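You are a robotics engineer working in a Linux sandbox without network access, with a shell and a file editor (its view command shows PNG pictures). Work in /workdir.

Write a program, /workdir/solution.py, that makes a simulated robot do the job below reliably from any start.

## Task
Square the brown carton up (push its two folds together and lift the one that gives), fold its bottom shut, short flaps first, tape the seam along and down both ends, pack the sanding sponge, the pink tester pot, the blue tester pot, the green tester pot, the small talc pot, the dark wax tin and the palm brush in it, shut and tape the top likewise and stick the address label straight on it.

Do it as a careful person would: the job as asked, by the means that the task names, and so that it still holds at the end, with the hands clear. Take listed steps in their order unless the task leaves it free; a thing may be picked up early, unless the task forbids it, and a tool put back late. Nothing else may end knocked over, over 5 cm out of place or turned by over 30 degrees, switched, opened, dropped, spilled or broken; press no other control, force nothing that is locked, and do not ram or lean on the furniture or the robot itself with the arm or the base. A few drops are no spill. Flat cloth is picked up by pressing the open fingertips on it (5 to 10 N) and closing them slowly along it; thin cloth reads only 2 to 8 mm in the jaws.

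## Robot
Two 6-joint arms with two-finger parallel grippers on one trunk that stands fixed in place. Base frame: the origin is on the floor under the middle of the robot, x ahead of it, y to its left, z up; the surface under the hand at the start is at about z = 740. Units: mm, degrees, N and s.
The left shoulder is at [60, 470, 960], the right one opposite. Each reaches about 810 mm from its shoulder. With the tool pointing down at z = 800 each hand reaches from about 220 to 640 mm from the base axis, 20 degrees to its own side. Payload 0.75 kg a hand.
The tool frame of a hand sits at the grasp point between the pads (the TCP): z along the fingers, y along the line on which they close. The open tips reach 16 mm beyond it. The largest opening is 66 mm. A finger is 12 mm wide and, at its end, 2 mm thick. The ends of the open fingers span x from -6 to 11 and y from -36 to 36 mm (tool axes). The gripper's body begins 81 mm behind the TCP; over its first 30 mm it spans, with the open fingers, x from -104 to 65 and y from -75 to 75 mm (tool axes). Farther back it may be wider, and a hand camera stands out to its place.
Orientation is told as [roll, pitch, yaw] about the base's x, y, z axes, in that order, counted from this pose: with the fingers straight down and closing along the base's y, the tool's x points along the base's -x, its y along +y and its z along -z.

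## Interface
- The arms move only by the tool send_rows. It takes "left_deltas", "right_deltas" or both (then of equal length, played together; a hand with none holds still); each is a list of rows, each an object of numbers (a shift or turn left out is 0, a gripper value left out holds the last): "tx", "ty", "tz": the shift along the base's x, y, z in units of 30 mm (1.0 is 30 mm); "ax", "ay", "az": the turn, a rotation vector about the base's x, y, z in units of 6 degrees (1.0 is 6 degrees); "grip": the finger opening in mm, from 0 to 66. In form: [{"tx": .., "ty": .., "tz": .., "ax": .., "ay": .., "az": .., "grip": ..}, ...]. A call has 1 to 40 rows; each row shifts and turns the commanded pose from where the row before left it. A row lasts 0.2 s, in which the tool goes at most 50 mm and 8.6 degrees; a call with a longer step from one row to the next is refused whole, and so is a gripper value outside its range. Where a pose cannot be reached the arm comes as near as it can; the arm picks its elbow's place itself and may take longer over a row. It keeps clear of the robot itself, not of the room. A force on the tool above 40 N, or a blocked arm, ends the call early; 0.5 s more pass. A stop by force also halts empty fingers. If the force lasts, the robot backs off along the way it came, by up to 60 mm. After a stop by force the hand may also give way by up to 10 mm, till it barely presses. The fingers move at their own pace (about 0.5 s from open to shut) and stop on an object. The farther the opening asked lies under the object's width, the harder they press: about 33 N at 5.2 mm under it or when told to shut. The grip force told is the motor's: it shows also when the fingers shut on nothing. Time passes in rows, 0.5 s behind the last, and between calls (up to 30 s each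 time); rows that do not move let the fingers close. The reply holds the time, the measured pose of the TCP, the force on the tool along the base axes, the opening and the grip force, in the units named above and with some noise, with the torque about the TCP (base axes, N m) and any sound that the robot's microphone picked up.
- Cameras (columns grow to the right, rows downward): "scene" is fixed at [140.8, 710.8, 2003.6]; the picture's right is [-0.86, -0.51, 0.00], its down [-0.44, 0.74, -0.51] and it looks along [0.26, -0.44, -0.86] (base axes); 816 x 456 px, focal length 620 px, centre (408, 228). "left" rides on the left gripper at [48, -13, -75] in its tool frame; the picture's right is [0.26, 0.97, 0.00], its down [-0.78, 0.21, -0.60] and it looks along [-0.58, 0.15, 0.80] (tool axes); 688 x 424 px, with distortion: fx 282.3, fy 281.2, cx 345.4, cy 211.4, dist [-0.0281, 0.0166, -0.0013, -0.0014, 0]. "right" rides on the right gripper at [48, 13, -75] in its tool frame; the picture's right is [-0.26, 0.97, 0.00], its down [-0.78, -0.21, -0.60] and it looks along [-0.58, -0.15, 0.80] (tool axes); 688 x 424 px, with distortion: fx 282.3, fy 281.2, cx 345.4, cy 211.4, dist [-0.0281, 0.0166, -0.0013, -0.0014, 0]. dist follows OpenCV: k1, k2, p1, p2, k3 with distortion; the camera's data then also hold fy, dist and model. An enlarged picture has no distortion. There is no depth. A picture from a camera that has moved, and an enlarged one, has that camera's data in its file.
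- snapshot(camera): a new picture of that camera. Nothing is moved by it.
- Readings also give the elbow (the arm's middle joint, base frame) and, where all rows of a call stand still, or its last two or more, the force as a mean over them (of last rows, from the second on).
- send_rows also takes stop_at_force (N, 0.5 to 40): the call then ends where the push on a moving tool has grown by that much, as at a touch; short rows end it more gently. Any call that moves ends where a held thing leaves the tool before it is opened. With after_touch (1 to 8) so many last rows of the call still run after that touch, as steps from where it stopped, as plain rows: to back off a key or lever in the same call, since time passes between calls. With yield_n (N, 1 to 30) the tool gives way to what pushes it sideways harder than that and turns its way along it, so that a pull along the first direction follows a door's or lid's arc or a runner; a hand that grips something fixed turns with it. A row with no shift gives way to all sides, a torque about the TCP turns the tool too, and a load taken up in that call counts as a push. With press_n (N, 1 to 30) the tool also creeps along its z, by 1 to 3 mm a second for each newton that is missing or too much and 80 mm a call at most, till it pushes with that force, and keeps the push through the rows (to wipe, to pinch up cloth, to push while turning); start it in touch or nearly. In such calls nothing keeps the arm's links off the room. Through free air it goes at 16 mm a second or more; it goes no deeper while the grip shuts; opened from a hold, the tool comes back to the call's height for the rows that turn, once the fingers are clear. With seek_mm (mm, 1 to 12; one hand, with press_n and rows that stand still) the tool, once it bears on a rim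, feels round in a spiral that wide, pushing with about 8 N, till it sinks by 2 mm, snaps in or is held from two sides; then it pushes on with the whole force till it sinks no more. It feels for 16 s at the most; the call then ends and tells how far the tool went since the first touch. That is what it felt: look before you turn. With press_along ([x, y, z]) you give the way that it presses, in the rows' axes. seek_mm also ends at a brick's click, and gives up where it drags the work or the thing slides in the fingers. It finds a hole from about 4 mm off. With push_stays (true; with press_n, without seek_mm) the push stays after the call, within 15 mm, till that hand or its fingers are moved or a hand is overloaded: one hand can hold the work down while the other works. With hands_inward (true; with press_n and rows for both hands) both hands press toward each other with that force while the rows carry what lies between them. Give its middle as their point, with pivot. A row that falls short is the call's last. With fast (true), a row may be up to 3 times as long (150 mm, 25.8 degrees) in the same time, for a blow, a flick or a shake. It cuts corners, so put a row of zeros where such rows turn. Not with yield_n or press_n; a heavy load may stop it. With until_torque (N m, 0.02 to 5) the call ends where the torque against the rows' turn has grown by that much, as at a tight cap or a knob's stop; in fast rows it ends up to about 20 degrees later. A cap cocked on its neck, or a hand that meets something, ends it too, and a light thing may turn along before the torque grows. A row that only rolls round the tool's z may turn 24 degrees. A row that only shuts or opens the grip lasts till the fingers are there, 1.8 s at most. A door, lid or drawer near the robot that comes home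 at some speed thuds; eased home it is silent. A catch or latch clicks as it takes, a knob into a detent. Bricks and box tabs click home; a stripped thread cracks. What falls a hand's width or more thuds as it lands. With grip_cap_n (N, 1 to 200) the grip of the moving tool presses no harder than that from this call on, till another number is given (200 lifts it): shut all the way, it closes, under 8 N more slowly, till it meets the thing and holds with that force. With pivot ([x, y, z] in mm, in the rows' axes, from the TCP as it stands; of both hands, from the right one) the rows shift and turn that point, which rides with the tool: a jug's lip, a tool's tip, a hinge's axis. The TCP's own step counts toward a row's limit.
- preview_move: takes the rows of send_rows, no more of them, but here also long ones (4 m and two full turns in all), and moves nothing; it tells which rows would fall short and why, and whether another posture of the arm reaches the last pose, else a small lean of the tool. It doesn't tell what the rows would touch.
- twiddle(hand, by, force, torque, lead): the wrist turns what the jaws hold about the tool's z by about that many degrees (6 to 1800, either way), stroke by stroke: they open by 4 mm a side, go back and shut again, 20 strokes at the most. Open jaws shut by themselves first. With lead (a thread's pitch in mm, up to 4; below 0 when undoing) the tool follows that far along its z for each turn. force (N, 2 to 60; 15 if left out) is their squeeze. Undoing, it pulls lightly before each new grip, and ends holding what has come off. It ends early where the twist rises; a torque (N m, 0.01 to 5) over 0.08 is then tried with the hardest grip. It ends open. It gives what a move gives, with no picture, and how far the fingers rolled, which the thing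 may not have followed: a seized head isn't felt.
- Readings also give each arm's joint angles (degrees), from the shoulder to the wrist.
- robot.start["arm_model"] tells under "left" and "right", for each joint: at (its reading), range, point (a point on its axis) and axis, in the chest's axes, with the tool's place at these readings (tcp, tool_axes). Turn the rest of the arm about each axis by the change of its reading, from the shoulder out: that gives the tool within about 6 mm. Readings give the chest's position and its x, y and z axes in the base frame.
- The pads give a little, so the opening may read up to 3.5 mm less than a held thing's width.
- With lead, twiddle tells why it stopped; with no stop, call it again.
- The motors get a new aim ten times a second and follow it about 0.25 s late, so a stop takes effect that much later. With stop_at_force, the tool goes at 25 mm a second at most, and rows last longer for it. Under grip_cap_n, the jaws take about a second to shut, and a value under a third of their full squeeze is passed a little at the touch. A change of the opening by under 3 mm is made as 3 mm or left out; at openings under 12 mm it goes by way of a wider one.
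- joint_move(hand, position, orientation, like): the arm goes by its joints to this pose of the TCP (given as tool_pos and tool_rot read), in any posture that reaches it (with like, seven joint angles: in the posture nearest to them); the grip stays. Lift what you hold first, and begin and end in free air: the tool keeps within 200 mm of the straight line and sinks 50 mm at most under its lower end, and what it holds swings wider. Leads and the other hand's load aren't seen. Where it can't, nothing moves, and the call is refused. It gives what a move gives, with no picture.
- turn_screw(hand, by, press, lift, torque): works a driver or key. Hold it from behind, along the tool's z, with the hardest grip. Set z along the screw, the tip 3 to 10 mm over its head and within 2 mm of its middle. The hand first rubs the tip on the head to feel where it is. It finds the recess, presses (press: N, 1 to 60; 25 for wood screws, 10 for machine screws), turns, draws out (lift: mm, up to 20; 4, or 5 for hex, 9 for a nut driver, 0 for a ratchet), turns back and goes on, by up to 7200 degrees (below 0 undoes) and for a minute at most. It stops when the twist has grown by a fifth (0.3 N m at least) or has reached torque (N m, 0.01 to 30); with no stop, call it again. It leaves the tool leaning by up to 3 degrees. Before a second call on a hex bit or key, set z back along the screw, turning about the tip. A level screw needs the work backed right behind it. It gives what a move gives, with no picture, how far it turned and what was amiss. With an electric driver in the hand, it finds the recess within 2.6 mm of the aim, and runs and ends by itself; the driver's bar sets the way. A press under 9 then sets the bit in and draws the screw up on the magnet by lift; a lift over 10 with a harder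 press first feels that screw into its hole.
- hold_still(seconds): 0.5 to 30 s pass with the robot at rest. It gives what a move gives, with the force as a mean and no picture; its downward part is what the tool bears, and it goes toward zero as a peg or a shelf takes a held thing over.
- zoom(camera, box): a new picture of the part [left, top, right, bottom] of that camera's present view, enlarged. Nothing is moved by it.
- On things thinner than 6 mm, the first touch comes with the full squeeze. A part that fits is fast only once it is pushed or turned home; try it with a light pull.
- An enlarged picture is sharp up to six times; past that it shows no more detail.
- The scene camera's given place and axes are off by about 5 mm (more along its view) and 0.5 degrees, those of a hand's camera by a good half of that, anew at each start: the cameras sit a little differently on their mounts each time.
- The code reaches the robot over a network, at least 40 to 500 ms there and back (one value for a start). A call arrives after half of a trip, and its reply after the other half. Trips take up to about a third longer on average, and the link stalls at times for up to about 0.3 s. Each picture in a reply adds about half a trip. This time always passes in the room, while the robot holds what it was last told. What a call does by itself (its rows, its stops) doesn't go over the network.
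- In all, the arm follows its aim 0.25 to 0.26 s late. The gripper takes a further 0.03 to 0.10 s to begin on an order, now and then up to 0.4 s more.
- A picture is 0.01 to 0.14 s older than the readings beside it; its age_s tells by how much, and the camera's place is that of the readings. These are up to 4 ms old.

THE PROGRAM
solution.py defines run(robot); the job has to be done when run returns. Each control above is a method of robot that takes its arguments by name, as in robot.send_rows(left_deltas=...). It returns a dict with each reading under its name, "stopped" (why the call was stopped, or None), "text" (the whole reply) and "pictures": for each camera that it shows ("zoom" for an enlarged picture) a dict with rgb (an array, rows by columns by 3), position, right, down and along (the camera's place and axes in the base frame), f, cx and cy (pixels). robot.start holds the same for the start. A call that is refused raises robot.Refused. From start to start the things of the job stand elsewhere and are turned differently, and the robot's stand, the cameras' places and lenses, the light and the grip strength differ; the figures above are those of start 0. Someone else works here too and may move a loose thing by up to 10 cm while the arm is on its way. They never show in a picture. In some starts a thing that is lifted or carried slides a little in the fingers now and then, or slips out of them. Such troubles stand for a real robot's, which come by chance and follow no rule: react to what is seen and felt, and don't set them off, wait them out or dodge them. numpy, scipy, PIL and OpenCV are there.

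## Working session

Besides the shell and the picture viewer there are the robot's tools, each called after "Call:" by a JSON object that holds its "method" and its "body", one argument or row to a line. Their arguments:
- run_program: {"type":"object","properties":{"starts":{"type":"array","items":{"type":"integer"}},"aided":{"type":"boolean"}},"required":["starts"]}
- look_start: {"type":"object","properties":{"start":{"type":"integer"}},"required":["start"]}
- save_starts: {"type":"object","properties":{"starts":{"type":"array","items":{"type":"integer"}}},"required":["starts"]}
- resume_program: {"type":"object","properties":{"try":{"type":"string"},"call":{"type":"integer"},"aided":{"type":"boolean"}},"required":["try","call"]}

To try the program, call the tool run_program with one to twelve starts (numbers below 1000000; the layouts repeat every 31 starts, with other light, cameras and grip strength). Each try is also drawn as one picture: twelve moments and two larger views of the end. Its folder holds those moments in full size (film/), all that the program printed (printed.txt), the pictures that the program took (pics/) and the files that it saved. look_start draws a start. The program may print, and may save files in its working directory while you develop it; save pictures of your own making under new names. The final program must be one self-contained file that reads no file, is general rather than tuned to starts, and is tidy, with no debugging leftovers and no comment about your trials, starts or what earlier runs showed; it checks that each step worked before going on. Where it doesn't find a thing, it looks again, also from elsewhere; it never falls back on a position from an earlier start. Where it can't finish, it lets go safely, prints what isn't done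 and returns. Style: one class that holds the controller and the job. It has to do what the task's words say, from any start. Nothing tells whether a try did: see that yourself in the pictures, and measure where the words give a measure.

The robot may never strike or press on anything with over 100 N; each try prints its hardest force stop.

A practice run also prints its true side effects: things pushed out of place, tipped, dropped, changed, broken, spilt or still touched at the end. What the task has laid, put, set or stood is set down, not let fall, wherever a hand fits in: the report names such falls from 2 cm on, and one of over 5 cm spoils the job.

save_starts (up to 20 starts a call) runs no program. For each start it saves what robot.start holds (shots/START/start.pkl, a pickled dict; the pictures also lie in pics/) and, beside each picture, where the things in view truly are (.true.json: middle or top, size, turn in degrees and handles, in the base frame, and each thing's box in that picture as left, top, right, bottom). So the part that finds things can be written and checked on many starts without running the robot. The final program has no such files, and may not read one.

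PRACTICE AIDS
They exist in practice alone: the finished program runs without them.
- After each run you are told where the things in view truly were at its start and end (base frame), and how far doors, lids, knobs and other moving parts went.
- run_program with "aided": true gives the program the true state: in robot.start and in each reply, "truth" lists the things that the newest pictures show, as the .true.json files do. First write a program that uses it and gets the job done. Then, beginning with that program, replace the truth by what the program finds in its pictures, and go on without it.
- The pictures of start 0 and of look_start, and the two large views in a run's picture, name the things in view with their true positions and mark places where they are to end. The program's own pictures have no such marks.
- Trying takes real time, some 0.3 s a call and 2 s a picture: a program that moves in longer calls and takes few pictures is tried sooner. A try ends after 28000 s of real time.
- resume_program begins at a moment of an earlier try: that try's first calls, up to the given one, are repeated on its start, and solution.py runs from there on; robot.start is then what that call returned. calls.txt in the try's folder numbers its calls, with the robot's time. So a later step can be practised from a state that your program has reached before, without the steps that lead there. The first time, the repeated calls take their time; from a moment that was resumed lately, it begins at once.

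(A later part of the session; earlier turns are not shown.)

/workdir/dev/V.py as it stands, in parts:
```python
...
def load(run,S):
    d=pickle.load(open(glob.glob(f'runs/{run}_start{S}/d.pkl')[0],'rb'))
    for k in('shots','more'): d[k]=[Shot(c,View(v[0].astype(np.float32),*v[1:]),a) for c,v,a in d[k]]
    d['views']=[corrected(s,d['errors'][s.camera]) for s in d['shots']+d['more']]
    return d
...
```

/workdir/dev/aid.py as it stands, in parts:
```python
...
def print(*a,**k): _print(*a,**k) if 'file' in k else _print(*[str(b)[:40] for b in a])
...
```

```bash
cd /workdir && cat dev/aid.py dev/mk.py dev/ed.py; cat tmp/tp.py; cat dev/fake.py; ls runs | tail -30; nproc
```

```text
import pickle,time
np.set_printoptions(precision=1,suppress=True,linewidth=200)
cs=cos_sin
def watchdog(sec=900):
    import threading,os,sys
    def die(): print('WATCHDOG'); sys.stdout.flush(); os._exit(3)
    t=threading.Timer(sec,die); t.daemon=True; t.start()
def truebox(T):
    """box frame from truth parts: centre, R=[U,V(top),N], theta, flap angles"""
    th=90.
    for k,g in (('left',0),('right',0),('back',1)):
        t=T.get(f'brown carton {k} wall')
        if t: th=180-t['now'] if g else t['now']
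    c,s=cs(th); e=np.array([c,0,s]); V=EY; m=e*85
    W={'front':(np.zeros(3),EZ),'back':(e*170,-EZ),'left':(-120*EX+m,np.array([s,0,-c])),'right':(120*EX+m,-np.array([s,0,-c]))}
    A=[];B=[];fl={}
    for k,(p,n) in W.items():
        t=T.get('brown carton' if k=='front' else f'brown carton {k} wall')
        if t: A.append(p-n*1.8-m); B.append(t['centre'])
        for e2,sg in (('bottom',-1),('top',1)):
            t=T.get(f'brown carton {k} {e2} flap')
            if t:
                h=p+V*sg*(55.5 if k in('front','back') else 52); a,b=cs(t['now']); d=V*sg*a+n*b; o=V*sg*b-n*a
                A+=[h+d*42.5+o*1.8-m,h-m]; B+=[t['centre'],t['pivot']]; fl[k[0]+e2[0]]=t['now']
    if len(A)<3: return None
    A=np.array(A);B=np.array(B,float)
    R=Rotation.align_vectors(B-B.mean(0),A-A.mean(0))[0].as_matrix(); p=B.mean(0)-R@A.mean(0)
    return p,R,th,fl,np.abs(A@R.T+p-B).max()

import base64,io,traceback
LOG=open('log.txt','w'); TRACE=open('trace.txt','w'); _print=print
def print(*a,**k): _print(*a,**k) if 'file' in k else _print(*[str(b)[:40] for b in a])
def pack_view(v): return (cv2.imencode('.jpg',v.rgb.clip(0,255).astype(np.uint8)[...,::-1],[1,93,cv2.IMWRITE_JPEG_SAMPLING_FACTOR,cv2.IMWRITE_JPEG_SAMPLING_FACTOR_444])[1].tobytes(),*v[1:])
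class Dev(CartonPacker):
    SEE=True; CAP=1e9; fails=0; FIRST=0; LAST=99; BASE=0
    def __init__(s,robot,sec=3000,states=None):
        watchdog(sec); s.truth={}; s.fresh={}; s.note(robot.start); s.calls=0; s.t0=time.time(); s.nv=0; s.off=np.zeros(3); s.npic=0
        def wrapped(k,f):
            def g(**a):
                s.calls+=1; r=f(**a)
                if k in('snapshot','zoom'): s.note(r); s.npic+=1
                for l in r.get('text','').split('\n'):
                    if l.startswith('heard'): s.dev_log('  ~',l)
                if k=='send_rows': s.trace(r,a)
                for kk in r:
                    if 'out of reach' in kk: s.dev_log('  !! short',kk[:5],r[kk][:120],[f.name for f in traceback.extract_stack()[-7:-3]])
                if r.get('stopped') and 'stop_at_force' not in a: s.dev_log('  !! stopped',r['stopped'][:150])
                return r
            return g
        for k in('snapshot','zoom','send_rows','hold_still','joint_move'): setattr(robot,k,wrapped(k,getattr(robot,k)))
        if states:
            st=min(pickle.loads(base64.b64decode(states)),key=lambda st:abs(st['T']-robot.start['time_s']))
            s.__dict__.update(st); s.robot=robot; s.t0=time.time(); s.npic=0
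            s.overview=Shot('scene',View(np.zeros((456,816,3),np.float32),*st['overview']),None)
            s.carton=Carton(*s.carton); s.gun,s.label,s.leaflet,s.gun_home=(Found(*k) for k in (s.gun,s.label,s.leaflet,s.gun_home)); s.goods={k:Found(*v) for k,v in s.goods.items()}
        else: super().__init__(robot); s.number=0
    def dev_mark(s,tag):
        if s.bench is None: return
        st={k:v for k,v in s.__dict__.items() if k not in('robot','fresh')}; st['set_down']=None
        st.update(overview=tuple(s.overview.view[1:]),reading={k:v for k,v in s.reading.items() if k not in('pictures','truth')},T=s.reading['time_s'],
                  carton=tuple(s.carton),gun=tuple(s.gun),gun_home=tuple(s.gun_home),label=tuple(s.label),leaflet=tuple(s.leaflet),goods={k:tuple(v) for k,v in s.goods.items()})
        pickle.dump(st,open(f'state_{tag}.pkl','wb'))
    def dev_skip(s,number,what):
        if number<s.FIRST or number>s.LAST: return True
        s.number=number; s.dev_log(f'=== {number} {what}: call {s.calls} real {time.time()-s.t0:.0f} cpu {time.process_time():.0f}'); s.dev_mark(number); return False
    def push_folds(s): s.dev_log('--- push: call',s.calls); s.dev_mark(f'{s.number}p'); super().push_folds()
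    def persist(s,step):
        if s.reading['time_s']>s.CAP: return False
        return super().persist(step)
    def take_gun(s): s.dev_log('--- gun: call',s.calls); s.dev_mark(f'{s.number}g'); super().take_gun()
    def let_go(s): s.dev_log('!! LET GO',traceback.format_exc().strip().split('\n')[-1][:150],[f.name for f in traceback.extract_tb(__import__('sys').exc_info()[2])][1:]); super().let_go(); s.fails+=1; assert s.fails<s.MAXFAIL,'too many troubles'
    def dev_log(s,*a): print('%4.0f'%s.reading['time_s'],*[round(k,2) if isinstance(k,float) else k for k in a],file=LOG,flush=True)
    def note(s,r): s.fresh={t['name']:t for t in r.get('truth',[])}; s.truth.update(s.fresh); s.recent=(getattr(s,'recent',[])+[s.fresh])[-3:]
    def trace(s,r,a):
        who=[f for f in traceback.extract_stack()[:-2] if f.name not in('send','follow','move','glide','persist','work','run','shift')][-2:]
        t=f"{s.calls} {r['time_s']:.0f} "+'/'.join(f.name[:14] for f in who)+f":{who[-1].lineno} n{len(a.get('left_deltas') or a.get('right_deltas'))}"
        for h in HANDS:
            if h+'_deltas' in a:
                q=s.read_angles(h,r)+s.errors[h][6:]; p=forward(h,q)[0]
                t+=f" | {h[0]} {p.round()} e{(p-s.planned(h)[0]).round()} F{np.round(r[h+'_contact_force'])} g{r[h+'_finger_gap']:.0f}"
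        print(t.replace('.','').replace('  ',' ').replace('[ ','['),r['stopped'][:60] if r['stopped'] else '',file=TRACE,flush=True)
    def dev_label(s,views,f):
        s.dev_log(' label seen',((f.place-s.carton.rim)@about_z(s.carton.yaw)).round(),f.yaw-s.carton.yaw,f.score)
        s.keep('label',views,got=tuple(s.carton),guesses=[]); t=s.truth.get('address label'); c=truebox(s.truth)
        if t and c: s.dev_log(' label on top',((t['centre']-c[0])@c[1]).round(),'yaw',wrap(t['yaw']-bearing(c[1][:,0]),90),'tilt',t.get('tilt'))
    def rows_for(s,steps,*rest):
        for h in steps[0]:
            m=min(steps,key=lambda e:margin(e[h][0]))[h][0]
            if margin(m)<0: s.dev_log('  !! limit',h,m,[f.name for f in traceback.extract_stack()[-6:-2]])
        return super().rows_for(steps,*rest)
    def dev_route(s,room,route,start,wanted):
        if room<-8:
            worst=min(((d-w,n) for a,b in zip([start]+route,route) for share in np.linspace(.1,1,10) for (n,d),w in zip(s.clearances({h:a[h]+(b[h]-a[h])*share for h in a}).items(),wanted)))
            s.dev_log('  !! route',*worst,list(start),[f.name for f in traceback.extract_stack()[-5:-2]])
    def boxtext(s,T):
        b=truebox(T)
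        if b is None: return 'no box'
        p,R,th,fl,e=b; k=np.argmax(np.abs(R[2]))
        return f"{(p+s.off).round()} yaw {bearing(R[:,0]):.0f} {'UVN'[k]}{'+-'[int(R[2,k]<0)]} tilt {np.degrees(np.arccos(min(1,abs(R[2,k])))):.0f} th {th:.0f} "+' '.join(f'{k}{v:.0f}' for k,v in fl.items() if abs(v)>2.5)
    def dev_see(s,tag,P=None,half=260):
        if not (s.SEE==1 or s.SEE and (s.number>=s.SEE or tag in('trouble','shut'))): return
        s.shoot('scene',s.carton.rim if P is None and s.carton else np.array([400,0,800.]) if P is None else P,half); s.dev_log(f' >> {tag} p{s.npic}',s.boxtext(s.fresh))
    def keep(s,tag,views,**more):
        s.nv+=1; pickle.dump(dict(views=[pack_view(v) for v in views],truth={k:v for r in s.recent for k,v in r.items()},off=s.off,**more),open(f'v{s.nv:03d}_{tag}.pkl','wb'))
    def dev_carton(s,tag,views,guesses,c,share):
        s.keep(tag,views,guesses=[tuple(g) for g in guesses],got=tuple(c)); T={k:v for r in s.recent for k,v in r.items()}
        s.dev_log(f' {tag} v{s.nv} {c.rim[:2].round()} {c.yaw:.0f} sk {c.skew:.0f}',c.folds.round() if c.rim[2]>741 else '',f'sh {share:.2f} |',s.boxtext(T))
    def dev_calibration(s,shots,values,shares):
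        b=truebox(s.truth); pickle.dump([(k.camera,pack_view(k.view),k.angles) for k in shots],open('cal.pkl','wb'))
        if b: s.off=at_height(values[:3]-b[0],0)
        s.dev_log('cal',values[:3],'off',s.off[:2],'L',values[15:21],'R',values[27:],''.join(str(min(9,int(k*10))) for k in shares))
    def dev_found(s,what,f):
        t=s.truth.get({'tape gun':'red tape gun','label':'address label'}.get(what,what)); p=f.place+(about_z(f.yaw)@[-141,50,0] if what=='tape gun' else 0)
        s.dev_log(f' {what} {f.place[:2].round()} {f.yaw:.0f} sc {f.score:.2f}',*(['err',(p-t['centre']-s.off)[:2].round(),t['yaw'] if what not in GOODS or 'spon' in what else ''] if t else []))
    def dev_rep(s,tag,*hs):
        s.dev_log(' .',tag,*[f"{h[0]} {s.pose(h)[0].round()} err {(s.pose(h)[0]-s.planned(h)[0]).round()} F {np.round(s.reading[h+'_contact_force'])} gap {s.gap(h)}" for h in hs or HANDS])
    def dev_gauge(s,views,values,shares): s.keep('gauge',views,pose=s.pose('right')); s.dev_log(' gauge',values,shares)
    def dev_gun(s,tag):
        top=s.carton.rim+3.5*EZ; B=about_z(s.carton.yaw); tip,R=s.pose('right'); G=R@s.gun_hold[1].T; P=tip+R@s.lever['right']; tp,Rp=s.planned('right'); Pp=tp+Rp@s.lever['right']; t={}
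        if s.SEE==1 and tag in('gauged','50','below','down','off'): s.shoot('scene',top,230); t=s.fresh.get('red tape gun',{})
        s.dev_log(f' {tag} roller',((P-top)@B).round(),'err',((P-Pp)@B).round(),'F',(s.reading['right_contact_force']@B).round(),*([f'p{s.npic} c',(G.T@(t['centre']+s.off-P)-[-141,50,-2]).round(),'tilt',round(t['tilt']-np.degrees(np.arccos(G[2,2]))),s.boxtext(s.fresh)] if t else []))
    def dev_contents(s):
        if not (s.SEE==1 or s.SEE and s.number==14): return
        s.shoot('scene',s.carton.rim,200); u,v=level_axes(s.carton.yaw); c=s.carton.rim-s.off
        s.dev_log(f'  in p{s.npic}:',*[f"{k.split()[0]}({(t['centre']-c)@u:.0f},{(t['centre']-c)@v:.0f},{t['centre'][2]:.0f} t{t['tilt']}"+(f" y{t['yaw']}" if 'sponge' in k else '')+')' for k,t in s.truth.items() if k in GOODS and k not in s.goods])
"""mk.py [last=N] [see=0] [from=run_start:tag,...] [exp=file]"""
import sys,glob,pickle,base64,ast
a=dict(k.split('=') for k in sys.argv[1:]); src=''.join(open(f).read() for f in sorted(glob.glob('src/[a-y]_*.py')))+open('dev/aid.py').read()
states=None
if 'from' in a:
    S=[pickle.load(open('runs/%s/state_%s.pkl'%tuple(k.split(':')),'rb')) for k in a['from'].split(',')]; states=base64.b64encode(pickle.dumps(S)).decode()
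    print([(k,s['calls']) for k,s in zip(a['from'].split(','),S)])
src+=f"\nSTATES={states!r}\nDev.LAST={a.get('last',99)}; Dev.SEE={a.get('see',1)}; Dev.MAXFAIL={a.get('fails',3)}\n"
src+=open(a['exp']).read() if 'exp' in a else "def run(robot):\n    x=Dev(robot,%s,STATES); x.FIRST=x.number\n    try: x.work()\n    except Exception: x.dev_log(traceback.format_exc()[-700:])\n    x.dev_log('END real',time.time()-x.t0)\n"%a.get('sec',3600)
ast.parse(src); open('solution.py','w').write(src)
def sub(f,a,b):
    f='src/'+[k for k in __import__('os').listdir('src') if k.startswith(f+'_')][0] if len(f)==1 else f
    s=open(f).read(); assert s.count(a)==1,(f,s.count(a),a); open(f,'w').write(s.replace(a,b))
def between(f,a,b,new):
    """replace from the start of a up to (not including) b"""
    f='src/'+[k for k in __import__('os').listdir('src') if k.startswith(f+'_')][0] if len(f)==1 else f
    s=open(f).read(); assert s.count(a)==1,(f,s.count(a),a); i=s.index(a); j=s.index(b,i) if b else len(s); open(f,'w').write(s[:i]+new+s[j:])
import sys,re,glob
for r in sys.argv[1:]:
  for d in sorted(glob.glob(f'runs/{r}_start*'),key=lambda s:int(s.split('start')[1])):
    cur=None
    for l in open(d+'/log.txt'):
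        n=lambda s:[float(x) for x in re.findall(r'-?\d+\.?\d*',s)]
        if ' gauge ' in l: cur={'g':n(l.split('gauge')[1].split(']')[0]),'s':'','last':'g'}
        elif cur is not None:
            m=re.search(r' (\S+) roller \[(.*?)\]',l)
            if m: cur[m[1]]=n(m[2]); cur['last']=m[1]
            elif 'heard' in l and 'snap' in l: cur['s']+=' '+cur['last']+':'+''.join(w[0] for w in l.split('heard:')[1].split())
            elif ' taped ' in l: cur['ok']=l.split()[2]
            elif 'tape seen' in l:
                f=lambda k:'%4d,%3d'%(cur[k][0],cur[k][2]) if k in cur else '-'
                print(d[5:].replace('start',''),cur['ok'][0],' '.join('%4.1f'%x for x in cur['g']),'|',*[f(k) for k in('press','50','-95','past','below','down')],cur['s'],l.split('seen')[1].strip()); cur=None
"""dry run with a kinematic robot and perfect 'vision': catches code errors, limits, route problems, and counts sim time"""
import sys,os; sys.path.insert(0,'dev'); S=int(sys.argv[1]); import pickle
start=pickle.load(open(f'shots/{S}/start.pkl','rb')); ns={}; sys.argv=['x']; exec(open('tmp/plan.py').read().split("if __name__")[0],ns); p0=ns['P'](S)
src=open('solution.py').read(); os.makedirs('tmp/fake',exist_ok=True); os.chdir('tmp/fake'); G={}; exec(src,G); globals().update(G)
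class Fake:
    Refused=KeyboardInterrupt
    def __init__(s):
        s.q={h:np.delete(start[h+'_joint angles'],2) for h in HANDS}; s.cmd={h:forward(h,s.q[h]+SAG) for h in HANDS}; s.g=dict.fromkeys(HANDS,66); s.t=0; s.start={**s.r(),'pictures':start['pictures']}
    def r(s,st=None):
        d=dict(text='heard: rip, rip, rip',time_s=round(s.t,1),stopped=st)
        for h in HANDS:
            q=s.q[h]; p,R=forward(h,q); d[h+'_tool_pos']=p-R[:,2]*16; d[h+'_tool_rot']=Rotation.from_matrix(R@DOWN).as_euler('xyz',degrees=True); d[h+'_joint angles']=np.insert(q,2,0); d[h+'_finger_gap']=s.g[h]; d[h+'_contact_force']=[0,0,0]
        return d
    def send_rows(s,**k):
        for h in HANDS:
            assert len(k.get(h+'_deltas',[]))<=40
            for r in k.get(h+'_deltas',[]):
                assert norm([r[a] for a in('tx','ty','tz')])*30<=50 and norm([r[a] for a in('ax','ay','az')])*6<=8.6 and 0<=r.get('grip',0)<=66
                p,R=s.cmd[h]; R2=turn([6*r.get(a,0) for a in('ax','ay','az')])@R; p=p-R[:,2]*16+np.array([30*r.get(a,0) for a in('tx','ty','tz')])+R2[:,2]*16; s.cmd[h]=(p,R2); s.q[h]=inverse(h,s.cmd[h],s.q[h]+SAG)-SAG
                if 'grip' in r:
                    import inspect; names=[f.function for f in inspect.stack(0)]; s.g[h]=max(45 if 'pick' in names else 18 if 'grasp_gun' in names else 3,r['grip'])
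        s.t+=.8+.2*len(k.get('left_deltas') or k.get('right_deltas')); r=s.r()
        import inspect
        if any(f.function=='tape' and 'whole' in f.frame.f_locals for f in inspect.stack(0)): r['text']='heard: snap'
        return r
    def joint_move(s,**k): raise s.Refused()
    def hold_still(s,seconds): s.t+=seconds; return s.r()
    def snapshot(s,camera): s.t+=.3; return {**s.r(),'pictures':{camera:start['pictures'][camera]}}
    def zoom(s,camera,box): assert box[0]>=0 and box[2]<=816 and box[3]<=456; return {**s.r(),'pictures':{'zoom':start['pictures'][camera]}}
G['seek_carton']=lambda v,g,*a:Carton(*p0.carton) if X.carton is None else g
G['likeliest']=lambda *a:0
G['fit_carton']=lambda v,g:(g,.5)
G['fit']=lambda st,g,sp,r=0:(st(np.array(g,float)),(np.array(g,float),np.full(30,.5)))[1]
G['tape_seen']=lambda *a:np.ones(3); G['spot_gun']=G['fit_gun']=lambda *a:X.gun or Found(*p0.gun); LAB=[0]
def sl(*a):
    if len(a)<4: return Found(*p0.label)
    LAB[0]+=1; return Found(a[1],a[3],LAB[0]-1.)
G['spot_label']=sl; G['spot_leaflet']=lambda *a:Found(*p0.leaflet)
G['spot_good']=lambda n,*a:Found(*X.goods.get(n,p0.goods.get(n,(np.array([400,500,783.]),0,1))))
class D(Dev):
    SEE=0; MAXFAIL=2
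    def keep(s,*a,**k): pass
    def dev_mark(s,*a): pass
    def dev_calibration(s,*a): pass
    def dev_log(s,*a):
        if str(a[0]).startswith(('===','  !!','!!','tilt','relo','taping','label p')): G['_print']('%4.0f'%s.reading['time_s'],*a) if not str(a[0]).startswith('===') else G['_print'](s.reading['time_s'],a[0][4:14],end='; ')
    def pose(s,h): return s.planned(h)
X=D(Fake(),900); X.work(); G['_print']('END',X.reading['time_s'],'calls',X.calls,'pics',X.npic,'cpu',time.process_time())
080_start9
081_start6
082_start0
082_start11
082_start13
082_start19
082_start3
082_start4
082_start6
082_start9
083_start0
083_start11
083_start13
083_start19
083_start3
083_start4
083_start6
083_start9
084_start1
084_start10
084_start12
084_start14
084_start15
084_start16
084_start17
084_start18
084_start2
084_start5
084_start7
084_start8
2
```

```bash
cd /workdir && python3 tmp/tp.py 082 083 084; grep -n -A32 -m1 ' gauge ' runs/084_start2/log.txt | cut -c1-170
```

```text
082_13 T -5.0  0.3  2.1 -1.4 -0.9 -0.7 |  137,-51   54,  6  -97,  7 -139, 13 -119,-16 -117,-64  down:s [0.2 0.1 nan]
082_13 F -4.0  0.3  1.1 -1.5 -2.1 -0.9 |  130,-60   55,  4  -94,  7 -138, 14 -126,-20 -123,-68  below:rsr down:s [0.2 0.2 nan]
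083_0 T -3.0 -0.3  6.4 -0.9 -9.9  0.4 |  131,-58   52,  9 -102,  6 -138, 14 -128,-14 -119,-65  down:s [0.2 0.2 nan]
083_0 F -7.1 -0.1  8.2 -0.6 -11.0  0.2 |  125,-60   55, 14 -102, 11 -140, 19 -133,-10 -128,-60  below:rsr down:s [0.2 0.1 nan]
083_0 F -0.6 -0.1  4.2 -0.9 -9.0  0.2 |  130,-62   51,  8  -99,  8 -137,  9 -129,-17 -126,-67  gauged:rsr press:srr below:rsr down:s [0.2 0.1 nan]
083_0 F -5.8 -0.3  3.5 -0.4 -3.6 -0.6 |  129,-50   49,  7  -99,  6 -137, 13 -125,-17 -114,-67  below:rsr down:s [0.2 0.1 nan]
083_3 T  0.5 -0.4  2.4  0.2 -2.8 -1.0 |  138,-50   50,  6  -97,  7 -140, 14 -128,-13 -124,-62  down:s [0.2 nan nan]
083_3 F -2.6  0.1  2.7  0.7 -3.1 -0.9 |  134,-51   54,  4  -96,  6 -139, 13 -129,-15 -123,-66  below:rsr down:s [0.2 nan nan]
083_3 F -1.9 -1.1  3.7  0.5 -8.5 -1.6 |  134,-61   50,  4  -98,  9 -138, 15 -127,-16 -121,-65  below:rsr down:s [0.2 nan nan]
083_3 F -0.4  0.3  2.6  0.5 -2.3 -1.1 |  136,-51   50,  4  -96,  7 -140,  9 -130,-18 -124,-68  below:rsr down:s [0.2 nan nan]
083_4 T -5.7  0.3  1.9 -1.8 -2.7  0.6 |  122,-55   54,  8 -103,  0 -139,  8 -133, -3 -120,-67  down:s [0.2 0.1 nan]
083_4 F -4.0  1.4  1.1 -0.8 -1.1  0.8 |  125,-53   53,  5 -100,  0 -137, 12 -131, -8 -122,-74  below:sr down:s [0.2 0.1 nan]
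083_4 F -2.9  1.7  3.2 -1.7 -3.4 -0.9 |  130,-57   51,  4  -98,  3 -138, 11 -132, -9 -129,-66  below:rsr down:s [0.2 0.1 nan]
083_4 F -4.7  1.9  2.2 -1.5 -2.0 -0.8 |  132,-56   53,  3  -98,  2 -140, 13 -130,-10 -124,-68  below:rsr down:s [0.2 0.1 nan]
083_6 T -2.4  1.1  5.5 -1.0 -4.6  0.2 |  128,-54   55,  7  -96, -1 -138, 10 -129,-15 -125,-64  down:s [0.2 nan 0.1]
083_6 F -3.3  1.2  4.1 -1.3 -1.2  0.2 |  130,-51   54,  4  -98,  3 -139, 12 -133,-16 -129,-67  below:rsr down:s [0.2 nan 0.1]
083_6 F -3.2  0.7  5.0 -1.5 -2.7 -0.0 |  131,-51   49,  4  -96,  3 -141, 12 -131,-17 -129,-68  below:rsr down:s [0.2 nan 0.2]
083_6 F -3.1  1.0  5.1 -1.2 -2.7  0.2 |  128,-48   51,  5  -98,  2 -139, 14 -133,-17 -131,-65  below:rsr down:s [0.2 nan nan]
083_9 T -3.8 -0.9  7.6 -1.1 -0.9  0.4 |  123,-50   55,  9  -98,  5 -141, 13 -135,-12 -125,-66  down:s [0.2 0.2 nan]
083_11 T -3.4  0.1  5.4 -0.5 -1.5 -0.6 |  127,-51   54,  9  -97,  8 -139, 15 -129,-12 -120,-63  down:s [0.2 0.2 nan]
083_11 F -9.0  0.7  2.5  0.1 -1.5 -0.5 |  121,-51   52,  7 -100,  4 -139, 13 -116,-19 -113,-69  below:rsr down:s [0.2 0.1 nan]
083_11 F -1.9  0.6  5.4  0.2 -1.7 -0.4 |  134,-53   50,  6  -98,  7 -140, 14 -127,-18 -123,-68  below:rsr down:s [0.2 0.1 nan]
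083_11 F -2.8  1.4  5.6 -0.3 -1.4 -0.7 |  129,-50   53,  6  -96,  7 -140, 12 -128,-18 -119,-68  below:rsr down:s [0.2 0.1 nan]
083_13 T -4.0  0.4  2.2 -1.2 -0.6 -1.1 |  133,-48   54,  6  -95,  7 -140, 14 -126,-14 -119,-65  down:s [0.2 0.1 nan]
083_19 T  1.7 -2.4  0.4  1.8 -4.9  1.0 |  123,-49   55, 11  -98,  7 -140, 15 -137,-15 -131,-66  down:s [0.2 nan nan]
083_19 F  0.7 -3.2  1.2  1.2 -3.7  1.3 |  130,-52   55,  9  -97,  6 -139, 11 -137,-16 -130,-66  below:rsr down:s [0.2 nan nan]
083_19 F  0.7 -2.8  1.6  1.6 -4.0  0.4 |  134,-54   50,  7  -98,  6 -139,  8 -134,-17 -130,-67  below:rsr down:s [0.2 nan nan]
084_1 F  0.0  0.0  0.0  0.0  0.0  0.0 |   82,-54   44,-21 -111,-17 -139, 13  -88, -8  -73,-53  [ 0.  0. nan]
084_1 T -0.1  1.3  5.9 -0.6 -0.3  0.0 |  134,-57   51,  6  -97,  7 -140, 14 -130,-15 -130,-56  down:s [0.2 0.2 nan]
084_1 T  2.3  0.7  6.3 -1.0  0.1  0.4 |  131,-54   54,  4  -93,  4 -139, 13 -134,-12 -134,-56  down:s [0.2 0.1 nan]
084_2 F -3.5  2.0  6.6 -1.0 -8.6  0.1 |  114,-55   53,  8  -99, -4 -140, 12 -115,-14 -111,-57  past:sr down:s [0.2 nan 0.1]
084_2 F -8.5  1.5  3.9 -1.8 -3.5  0.9 |  115,-52   56, 10 -104, -8 -140, 14 -115,-13 -108,-54  -95:s [0.2 nan 0.1]
084_2 F -4.0  1.9  4.1 -2.5 -7.1  0.5 |  114,-53   53,  9 -101, -2 -142, 12 -114,-15 -110,-56  past:sr down:s [0.2 nan 0.1]
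084_2 T -2.4  1.7  5.0 -1.7 -7.7  0.3 |  116,-53   51,  9 -101,  0 -141, 14 -116,-14 -112,-55  down:s [0.2 nan 0.1]
084_5 T -1.1 -1.7  3.8 -1.8 -6.8  0.7 |  115,-59   50,  8 -105, -1 -140, 13 -120,-18 -118,-58  down:s [0.2 0.2 nan]
084_5 T  0.0 -1.6  0.6 -1.1 -8.3  0.6 |  117,-61   54,  6 -101,  3 -141, 11 -120,-20 -118,-59  below:sr down:s [0.2 0.1 nan]
084_7 F  0.0  0.0  0.0  0.0  0.0  0.0 |   79,-58   43,-21 -109,-15 -139, 10  -89, -7  -73,-54  [-0.  0. nan]
084_7 F -4.0  0.4  4.5 -0.9 -7.7 -0.2 |  115,-59   73, 15  -95, 18 -139, 20 -113, -6 -110,-46  50:s [ 0.2 -0.   nan]
084_7 F -9.8 -2.0 -3.6 -0.1 -7.0  0.5 |   76,-45   66,-17 -102,  9 -138, 17  -89, -4  -64,-41  50:srs down:s [ 0.2 -0.   nan]
084_8 T  0.2  0.1  5.5  0.0 -2.0  1.0 |  131,-59   53,  7  -99,  6 -139, 13 -133,-15 -131,-58  down:s [0.2 nan nan]
084_10 T -1.4 -0.2  1.9 -1.9 -6.1  0.9 |  117,-59   56,  9 -101,  4 -138, 11 -129,-16 -116,-55  down:s [0.2 0.  nan]
084_10 F -3.8 -1.4 -2.7 -0.6 -5.5  0.2 |  121,-59   53, 11 -101,  5 -140, 16 -125,-15 -115,-58  off:s [0.2 0.2 nan]
084_10 T -5.2 -1.5  0.2 -2.2 -5.8  0.7 |  120,-60   53, 10 -103,  3 -138, 10 -119,-17 -113,-57  down:s [0.2 0.2 nan]
084_10 T -2.2 -0.2  2.0 -0.4 -5.9  0.6 |  118,-61   56,  8 -101,  3 -139, 11 -128,-18 -117,-60  below:sr down:s [0.2 0.1 nan]
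084_14 F -5.6 -1.7  2.2  1.8 -9.7  0.6 |  113,-59   55, 12 -108, -1 -138, 16 -120,-11 -113,-50  past:sr below:s [0.2 0.2 nan]
084_14 F -3.4 -1.5  6.5  0.9 -9.0  0.7 |  113,-59   55, 12 -104,  0 -139, 16 -120,-14 -114,-55  past:sr down:s [0.2 0.2 nan]
084_14 F -3.3 -1.9  6.8  0.6 -9.0  0.6 |  113,-59   55, 11 -104,  2 -138, 19  -92, 15  -70,-12  past:s off:s [0.2 0.2 nan]
084_14 T -2.9 -2.0  5.3  1.5 -9.7  0.6 |  113,-59   54, 12 -104,  4 -136, 16  -84,  8  -70,-42  below:s [0.2 0.1 nan]
084_15 T  0.7  1.1  3.2 -1.0 -8.1  0.2 |  117,-58   55,  9 -102,  0 -141,  9 -118,-13 -116,-55  down:s [0.2 0.2 nan]
084_15 F -0.2  1.4  2.5 -0.4 -8.4 -0.2 |  116,-62   53,  5 -101,  1 -140, 13 -119,-24 -116,-63  past:sr below:sr down:s [0.2 0.1 nan]
084_15 F  0.2  1.0  4.1 -0.6 -9.5 -0.3 |  108,-62   49,  6 -100,  4 -139, 13  -81,-10  -56,-23  off:s [0.2 0.1 nan]
084_16 T -2.5 -1.6  3.9 -1.3 -6.8  1.0 |  115,-57   56, 11 -104, -1 -139, 17 -120,-10 -114,-53  down:s [0.2 0.2 nan]
084_16 F -2.9  0.1  1.4 -1.1 -8.4 -0.4 |  116,-52   54,  7 -102,  3 -138, 14 -120,-17 -113,-58  past:sr below:sr below:s [0.2 0.  nan]
084_16 T -5.5  0.3  0.6  0.2 -5.9 -1.0 |  115,-52   52,  8 -100,  3 -139, 13 -113,-17 -111,-55  below:srs [0.2 0.1 nan]
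084_18 F  0.0  0.0  0.0  0.0  0.0  0.0 |   78,-51   42,-19 -111,-16 -140, 12  -89, -5  -75,-54  [ 0. -0. nan]
53: 468  gauge [-3.5  2.   6.6 -1.  -8.6  0.1] [0.3 0.2 0. ]
54- 468  gauged roller [161.  34. -45.] err [-1. -0. -0.] F [-3. -9. -8.]
55- 471   ~ heard: rip
56- 477  press roller [114.   2. -55.] err [-5.  2. -3.] F [ 8. 10. -2.]
57- 477   ~ heard: rip
58- 478   ~ heard: rip
59- 484  above roller [98.  0. 27.] err [-2.  0. -0.] F [ 4. 12.  2.]
60- 484   ~ heard: rip
61- 486  landed roller [100.   3.   9.] err [ 2.  1. -3.] F [2. 9. 8.]
62- 486   ~ heard: rip, rip
63- 490  50 roller [53.  4.  8.] err [ 3. -1. -4.] F [2. 4. 7.]
64- 500   ~ heard: rip, rip, rip, rip, rip
65- 508  -95 roller [-99.  -1.  -4.] err [ -4.  -5. -16.] F [10. -8. -4.]
66- 513  past roller [-140.    0.   12.] err [-0.  0. -0.] F [ 14. -11.  -9.]
67- 522   ~ heard: snap, rip
68- 523  below roller [-115.    3.  -14.] err [ 3.  3. -4.] F [-20.  13.  -4.]
69- 530  down roller [-111.    3.  -57.] err [ 2.  3. -5.] F [-18.  11.  -4.]
70- 530   ~ heard: snap
71- 540  off roller [-168.   -2.   42.] err [ 2. -2. -3.] F [-2.  2. -9.]
72- 566 taped False ['rip', 'rip', 'rip', 'rip', 'rip', 'rip', 'rip', 'rip', 'rip', 'snap', 'rip', 'snap']
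73- 574  find v15 [331. -94.] -37 sk 88 [87. 88. 90. 94.] sh 0.34 | [330. -95. 881.] yaw -38 V- tilt 0 th 88 bb90 lb92 rb94
74- 574 tape seen [0.2 nan 0.1]
75- 574  >> trouble p72 [330. -95. 881.] yaw -38 V- tilt 0 th 88 bb90 lb92 rb94
76- 574 !! LET GO <run_path>.Mishap: the tape has not taken ['seal']
77- 583  find v16 [331. -94.] -38 sk 89 [85. 88. 88. 93.] sh 0.34 | [330. -95. 881.] yaw -38 V- tilt 0 th 88 bb90 lb92 rb94
78- 587  approach v17 [330. -95.] -38 sk 89 [82. 87. 95. 91.] sh 0.33 | [330. -95. 881.] yaw -38 V- tilt 0 th 88 fb90 bb90 lb92 rb94
79- 597  >> shut p78 [329. -97. 881.] yaw -38 V- tilt 0 th 88 fb90 bb90 lb92 rb94
80- 597  . shut l [289. -63. 941.] err [-6.  4.  1.] F [-1.  1. 26.] gap 27.1 r [ 351. -333.  988.] err [-4.  2. -3.] F [ 0. -0.  2.] gap 66.0
81- 598  find v18 [331. -94.] -36 sk 87 [90. 89. 90. 93.] sh 0.22 | [329. -97. 881.] yaw -38 V- tilt 0 th 88 fb90 bb90 lb92 rb94
82- 604  find v19 [329. -94.] -38 sk 87 [91. 90. 93. 94.] sh 0.26 | [329. -97. 881.] yaw -38 V- tilt 0 th 88 fb90 bb90 lb92 rb94
83- 604 --- gun: call 273
84- 615  tape gun [ 565. -422.] -1 sc 0.46 err [ 4. -4.] -1.0
85- 626  . gun r [ 390. -384.  746.] err [-0.  1.  2.] F [-8. -1. 17.] gap 21.9
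```

```bash
cd /workdir && grep -n 'tape' runs/084_start2/trace.txt | head -40 | cut -c1-200; cat dev/lg.sh; cat dev/at.py
```

```text
134:200 466 tape/swing:974 n23 | r [433 -228 1138] e[-3 -4 -1] F[-7 -4 -10] g22 
135:201 468 seal/tape:1681 n4 | r [474 -186 1077] e[-4 -6 -2] F[-8 -4 -8] g22 
136:202 468 tape/settle:894 n1 | r [478 -180 1079] e[0 0 -0] F[-8 -5 -8] g22 
137:206 471 seal/tape:1684 n3 | r [474 -184 1071] e[-0 2 1] F[-8 -6 -8] g22 
138:207 474 seal/tape:1686 n7 | r [461 -171 1067] e[-6 9 -2] F[6 0 -4] g22 
139:208 475 tape/bear:911 n4 | r [454 -167 1067] e[-5 7 -3] F[14 3 -1] g23 
140:209 477 tape/bear:911 n3 | r [451 -164 1067] e[-4 6 -3] F[13 3 -2] g24 
141:210 478 seal/tape:1690 n4 | r [451 -163 1083] e[-4 7 -2] F[6 -2 -10] g24 
142:211 483 seal/tape:1692 n18 | r [438 -157 1148] e[-2 2 -1] F[8 5 -2] g22 
143:212 484 tape/settle:894 n1 | r [438 -158 1148] e[-1 1 -0] F[10 7 2] g22 
144:213 486 seal/tape:1696 n8 | r [441 -157 1131] e[1 -1 -3] F[8 6 8] g22 
145:214 490 seal/tape:1698 n13 | r [390 -114 1131] e[2 -2 -4] F[4 2 7] g22 
146:215 492 seal/tape:1702 n7 | l [296 -72 941] e[-0 -1 2] F[2 -4 3] g28 
147:216 493 seal/tape:1703 n2 | l [296 -73 968] e[0 -2 4] F[-2 7 -4] g28 
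148:217 495 seal/tape:1704 n6 | l [353 -41 957] e[1 -1 -3] F[10 -10 -0] g0 
149:218 500 seal/tape:1705 n19 | l [373 -62 940] e[-2 -4 -0] F[-4 5 28] g0 
150:219 508 seal/tape:1706 n36 | r [182  50 1082] e[-3  2 -17] F[3 -12 -4] g23 
151:220 512 seal/tape:1708 n13 | r [147  77 1094] e[3 1 -1] F[4 -16 -9] g22 
152:221 513 tape/settle:894 n1 | r [144  76 1095] e[0 0 -0] F[4 -17 -9] g22 
153:222 516 seal/tape:1711 n13 | r [125  90 1050] e[-1 0 -0] F[6 -18 -7] g22 
154:223 518 seal/tape:1713 n4 | r [136  87 1045] e[7 -1 -5] F[-6 13 -6] g22 
155:224 519 tape/bear:911 n3 | r [139  84 1045] e[5 -1 -5] F[-8 24 -4] g22 
156:225 521 tape/bear:911 n3 | r [141  81 1046] e[4 -0 -4] F[-8 20 -4] g23 
157:226 522 tape/bear:911 n2 | r [146  80 1046] e[6 0 -4] F[-8 22 -4] g24 
158:227 523 tape/bear:911 n3 | r [147  78 1046] e[4 1 -4] F[-8 22 -4] g24 
159:228 525 seal/tape:1716 n5 | r [150  74 1027] e[4 -0 -4] F[-8 19 -4] g24 
160:229 527 seal/tape:1718 n5 | r [159  68 1018] e[6 -1 -4] F[-7 19 -4] g24 
161:230 528 seal/tape:1720 n2 | r [160  67 1018] e[6 -1 -4] F[-8 19 -4] g24 
162:231 530 tape/bear:911 n3 | r [161  65 1018] e[3 -0 -4] F[-7 19 -4] g24 
163:232 534 seal/tape:1723 n18 | r [205  26 1068] e[-3 1 5] F[-4 16 2] g24 
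164:233 537 seal/tape:1724 n10 | r [143  75 1061] e[-2 -1 0] F[2 -15 -8] g24 
165:234 540 seal/tape:1725 n10 | r [174  51 1159] e[-1 -0 -4] F[-0 3 -9] g24 
166:235 542 seal/tape:1728 n6 | l [374 -61 941] e[-2 -3 1] F[-7 6 2] g0 
167:236 544 seal/tape:1729 n7 | l [373  58 1030] e[-2 -3 0] F[9 -8 0] g0 
168:237 547 seal/tape:1730 n12 | r [259 -95 1187] e[-3 -1 4] F[2 10 3] g23 
200:286 635 tape/swing:974 n23 | r [426 -221 1131] e[-10 -4 -7] F[-5 -2 -10] g22 
201:287 637 seal/tape:1681 n4 | r [469 -180 1075] e[-8 -7 -4] F[-9 -4 -6] g22 
202:288 638 tape/settle:894 n1 | r [476 -173 1078] e[-1 -0 -1] F[-7 -5 -8] g22 
203:292 640 seal/tape:1684 n2 | r [473 -174 1074] e[-1 2 -1] F[-8 -4 -7] g22 
204:293 642 tape/settle:894 n1 | r [474 -175 1074] e[-1 0 -1] F[-2 -2 -6] g22 
#!/bin/bash
# lg.sh run start [from-step]
awk -v s="=== ${3:-0} " 'index($0,s){p=1} p' runs/$1_start$2/log.txt | grep -v '~ heard: rip' | grep -E '^ *[0-9]+ ' | sed -e 's/the commanded pose is now.*\[/[/; s/<run_path>.Mishap://; s/(the readings are.*//; s/\.\]/]/g; s/\. / /g; s/  */ /g; s/\[ /[/g' | cut -c1-190
"""at.py [-c n] [-w px] run_start:p[,p..] ... : montage of the pictures with these log numbers"""
import sys,os,glob; sys.path.insert(0,'dev'); from mont import mont
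a=sys.argv[1:]; c=3; w=600
while a[0][0]=='-':
    if a[0]=='-c': c=int(a[1])
    else: w=int(a[1])
    a=a[2:]
F=[]
for k in a:
    r,ts=k.split(':'); L=[f for f in sorted(glob.glob('runs/'+r.replace('_','_start')+'/pics/*.png')) if '/000_' not in f]
    F+=[L[int(t)-1] for t in ts.split(',')]
mont(F,'tmp/m.png',c,w)
```

```bash
cd /workdir && python3 - <<'E'
import pickle,glob
f=sorted(glob.glob('runs/084_start2/v*_gauge.pkl'))[0]
d=pickle.load(open(f,'rb'))
for k,t in d['truth'].items():
    if 'tape' in k or 'gun' in k or 'roll' in k: print(k,t)
print(list(d['truth']))
E
grep -v '^ *[0-9]* ' runs/084_start2/printed.txt | head -20; ls runs/084_start2 | head -50; sed -n 1,36p dev/V.py
```

```text
red tape gun {'name': 'red tape gun', 'centre': [482.0, -213.0, 1045.0], 'size': [307.0, 125.0, 58.0], 'yaw': 0.0, 'tilt': 97, 'foot_top_z': [880.0, 1209.0], 'handles': [[449.0, -202.0, 1133.0]]}
['brown carton', 'sanding sponge', 'brown carton inside', 'pink tester pot', 'blue tester pot', 'green tester pot', 'small talc pot', 'dark wax tin', 'palm brush', 'address label', 'brown carton left bottom flap', 'brown carton front bottom flap', 'red tape gun', 'brown carton back bottom flap', 'brown carton left wall', 'brown carton back wall']
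Trouble: the tape has not taken
Trouble: the tape has not taken
Trouble: the tape has not taken
WATCHDOG
cal.pkl
calls.txt
film
film.png
log.txt
pics
printed.txt
solution.py
state_1.pkl
state_10.pkl
state_11.pkl
state_12.pkl
state_1p.pkl
state_2.pkl
state_3.pkl
state_4.pkl
state_4g.pkl
state_5.pkl
state_6.pkl
state_7.pkl
state_8.pkl
state_9.pkl
trace.txt
v001_approach.pkl
v002_find.pkl
v003_approach.pkl
v004_find.pkl
v005_approach.pkl
v006_find.pkl
v007_approach.pkl
v008_find.pkl
v009_approach.pkl
v010_find.pkl
v011_approach.pkl
v012_find.pkl
v013_find.pkl
v014_gauge.pkl
v015_find.pkl
v016_find.pkl
v017_approach.pkl
v018_find.pkl
v019_find.pkl
v020_gauge.pkl
v021_find.pkl
v022_find.pkl
v023_approach.pkl
v024_find.pkl
v025_find.pkl
v026_gauge.pkl
v027_find.pkl
import glob,pickle,sys,json,time
exec(''.join(open(f).read() for f in sorted(glob.glob('src/[a-l]_*.py'))))
np.set_printoptions(precision=2,suppress=True,linewidth=200)
def draw(s,reach=3,scale=1):
    im=s.view.rgb.clip(0,255).astype(np.uint8).copy(); p=outline(s.view,s.solids)
    if len(p):
        for q in outline_pixels(s,p): cv2.circle(im,tuple(int(round(a)) for a in q),1,(255,0,0),-1)
        p,seen=find_edges(s,reach)
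        if len(p):
            q=outline_pixels(s,p); q=q+p[:,3:]*(seen-(q*p[:,3:]).sum(1))[:,None]
            for a in q: cv2.circle(im,tuple(int(round(b)) for b in a),1,(0,255,0),-1)
    return im
def mont(ims,c=4,w=460,fn='tmp/m.png'):
    h=int(w*ims[0].shape[0]/ims[0].shape[1]); ims=[cv2.resize(i,(w,h),interpolation=cv2.INTER_AREA) for i in ims]
    while len(ims)%c: ims.append(ims[0]*0)
    cv2.imwrite(fn,np.vstack([np.hstack(ims[i:i+c]) for i in range(0,len(ims),c)])[...,::-1])
def truth(s):
    T={}
    for f in glob.glob(f'shots/{s}/pics/*.true.json'):
        for t in json.load(open(f))['things']: T[t['name']]=t
    return T
def flat_truth(T):
    i=T['brown carton inside']; u,v=level_axes(i['yaw']); c=np.array(i['top'])+49.5*v+85*u; return np.array([c[0],c[1],i['yaw']])
import os; os.path.exists('tmp/m.png') and os.remove('tmp/m.png')
def load(run,S):
    d=pickle.load(open(glob.glob(f'runs/{run}_start{S}/d.pkl')[0],'rb'))
    for k in('shots','more'): d[k]=[Shot(c,View(v[0].astype(np.float32),*v[1:]),a) for c,v,a in d[k]]
    d['views']=[corrected(s,d['errors'][s.camera]) for s in d['shots']+d['more']]
    return d
def blotted(d):
    return [v if s.camera=='scene' else corrected(s._replace(view=blot_fingers(s.view,*forward(s.camera,s.angles),66)),d['errors'][s.camera]) for s,v in zip(d['shots']+d['more'],d['views'])]
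exec(open('dev/aid.py').read().split('import base64')[0].split('np.set_print')[0]+'cs=cos_sin\n'+'def truebox'+open('dev/aid.py').read().split('def truebox')[1].split('import base64')[0])
def loadv(f):
    d=pickle.load(open(f,'rb')); d['views']=[View(cv2.imdecode(np.frombuffer(v[0],np.uint8),1)[...,::-1].astype(np.float32),*v[1:]) for v in d['views']]
    if 'got' in d: d['got']=Carton(*d['got']); d['guesses']=[Carton(*g) for g in d['guesses']]
    return d
```

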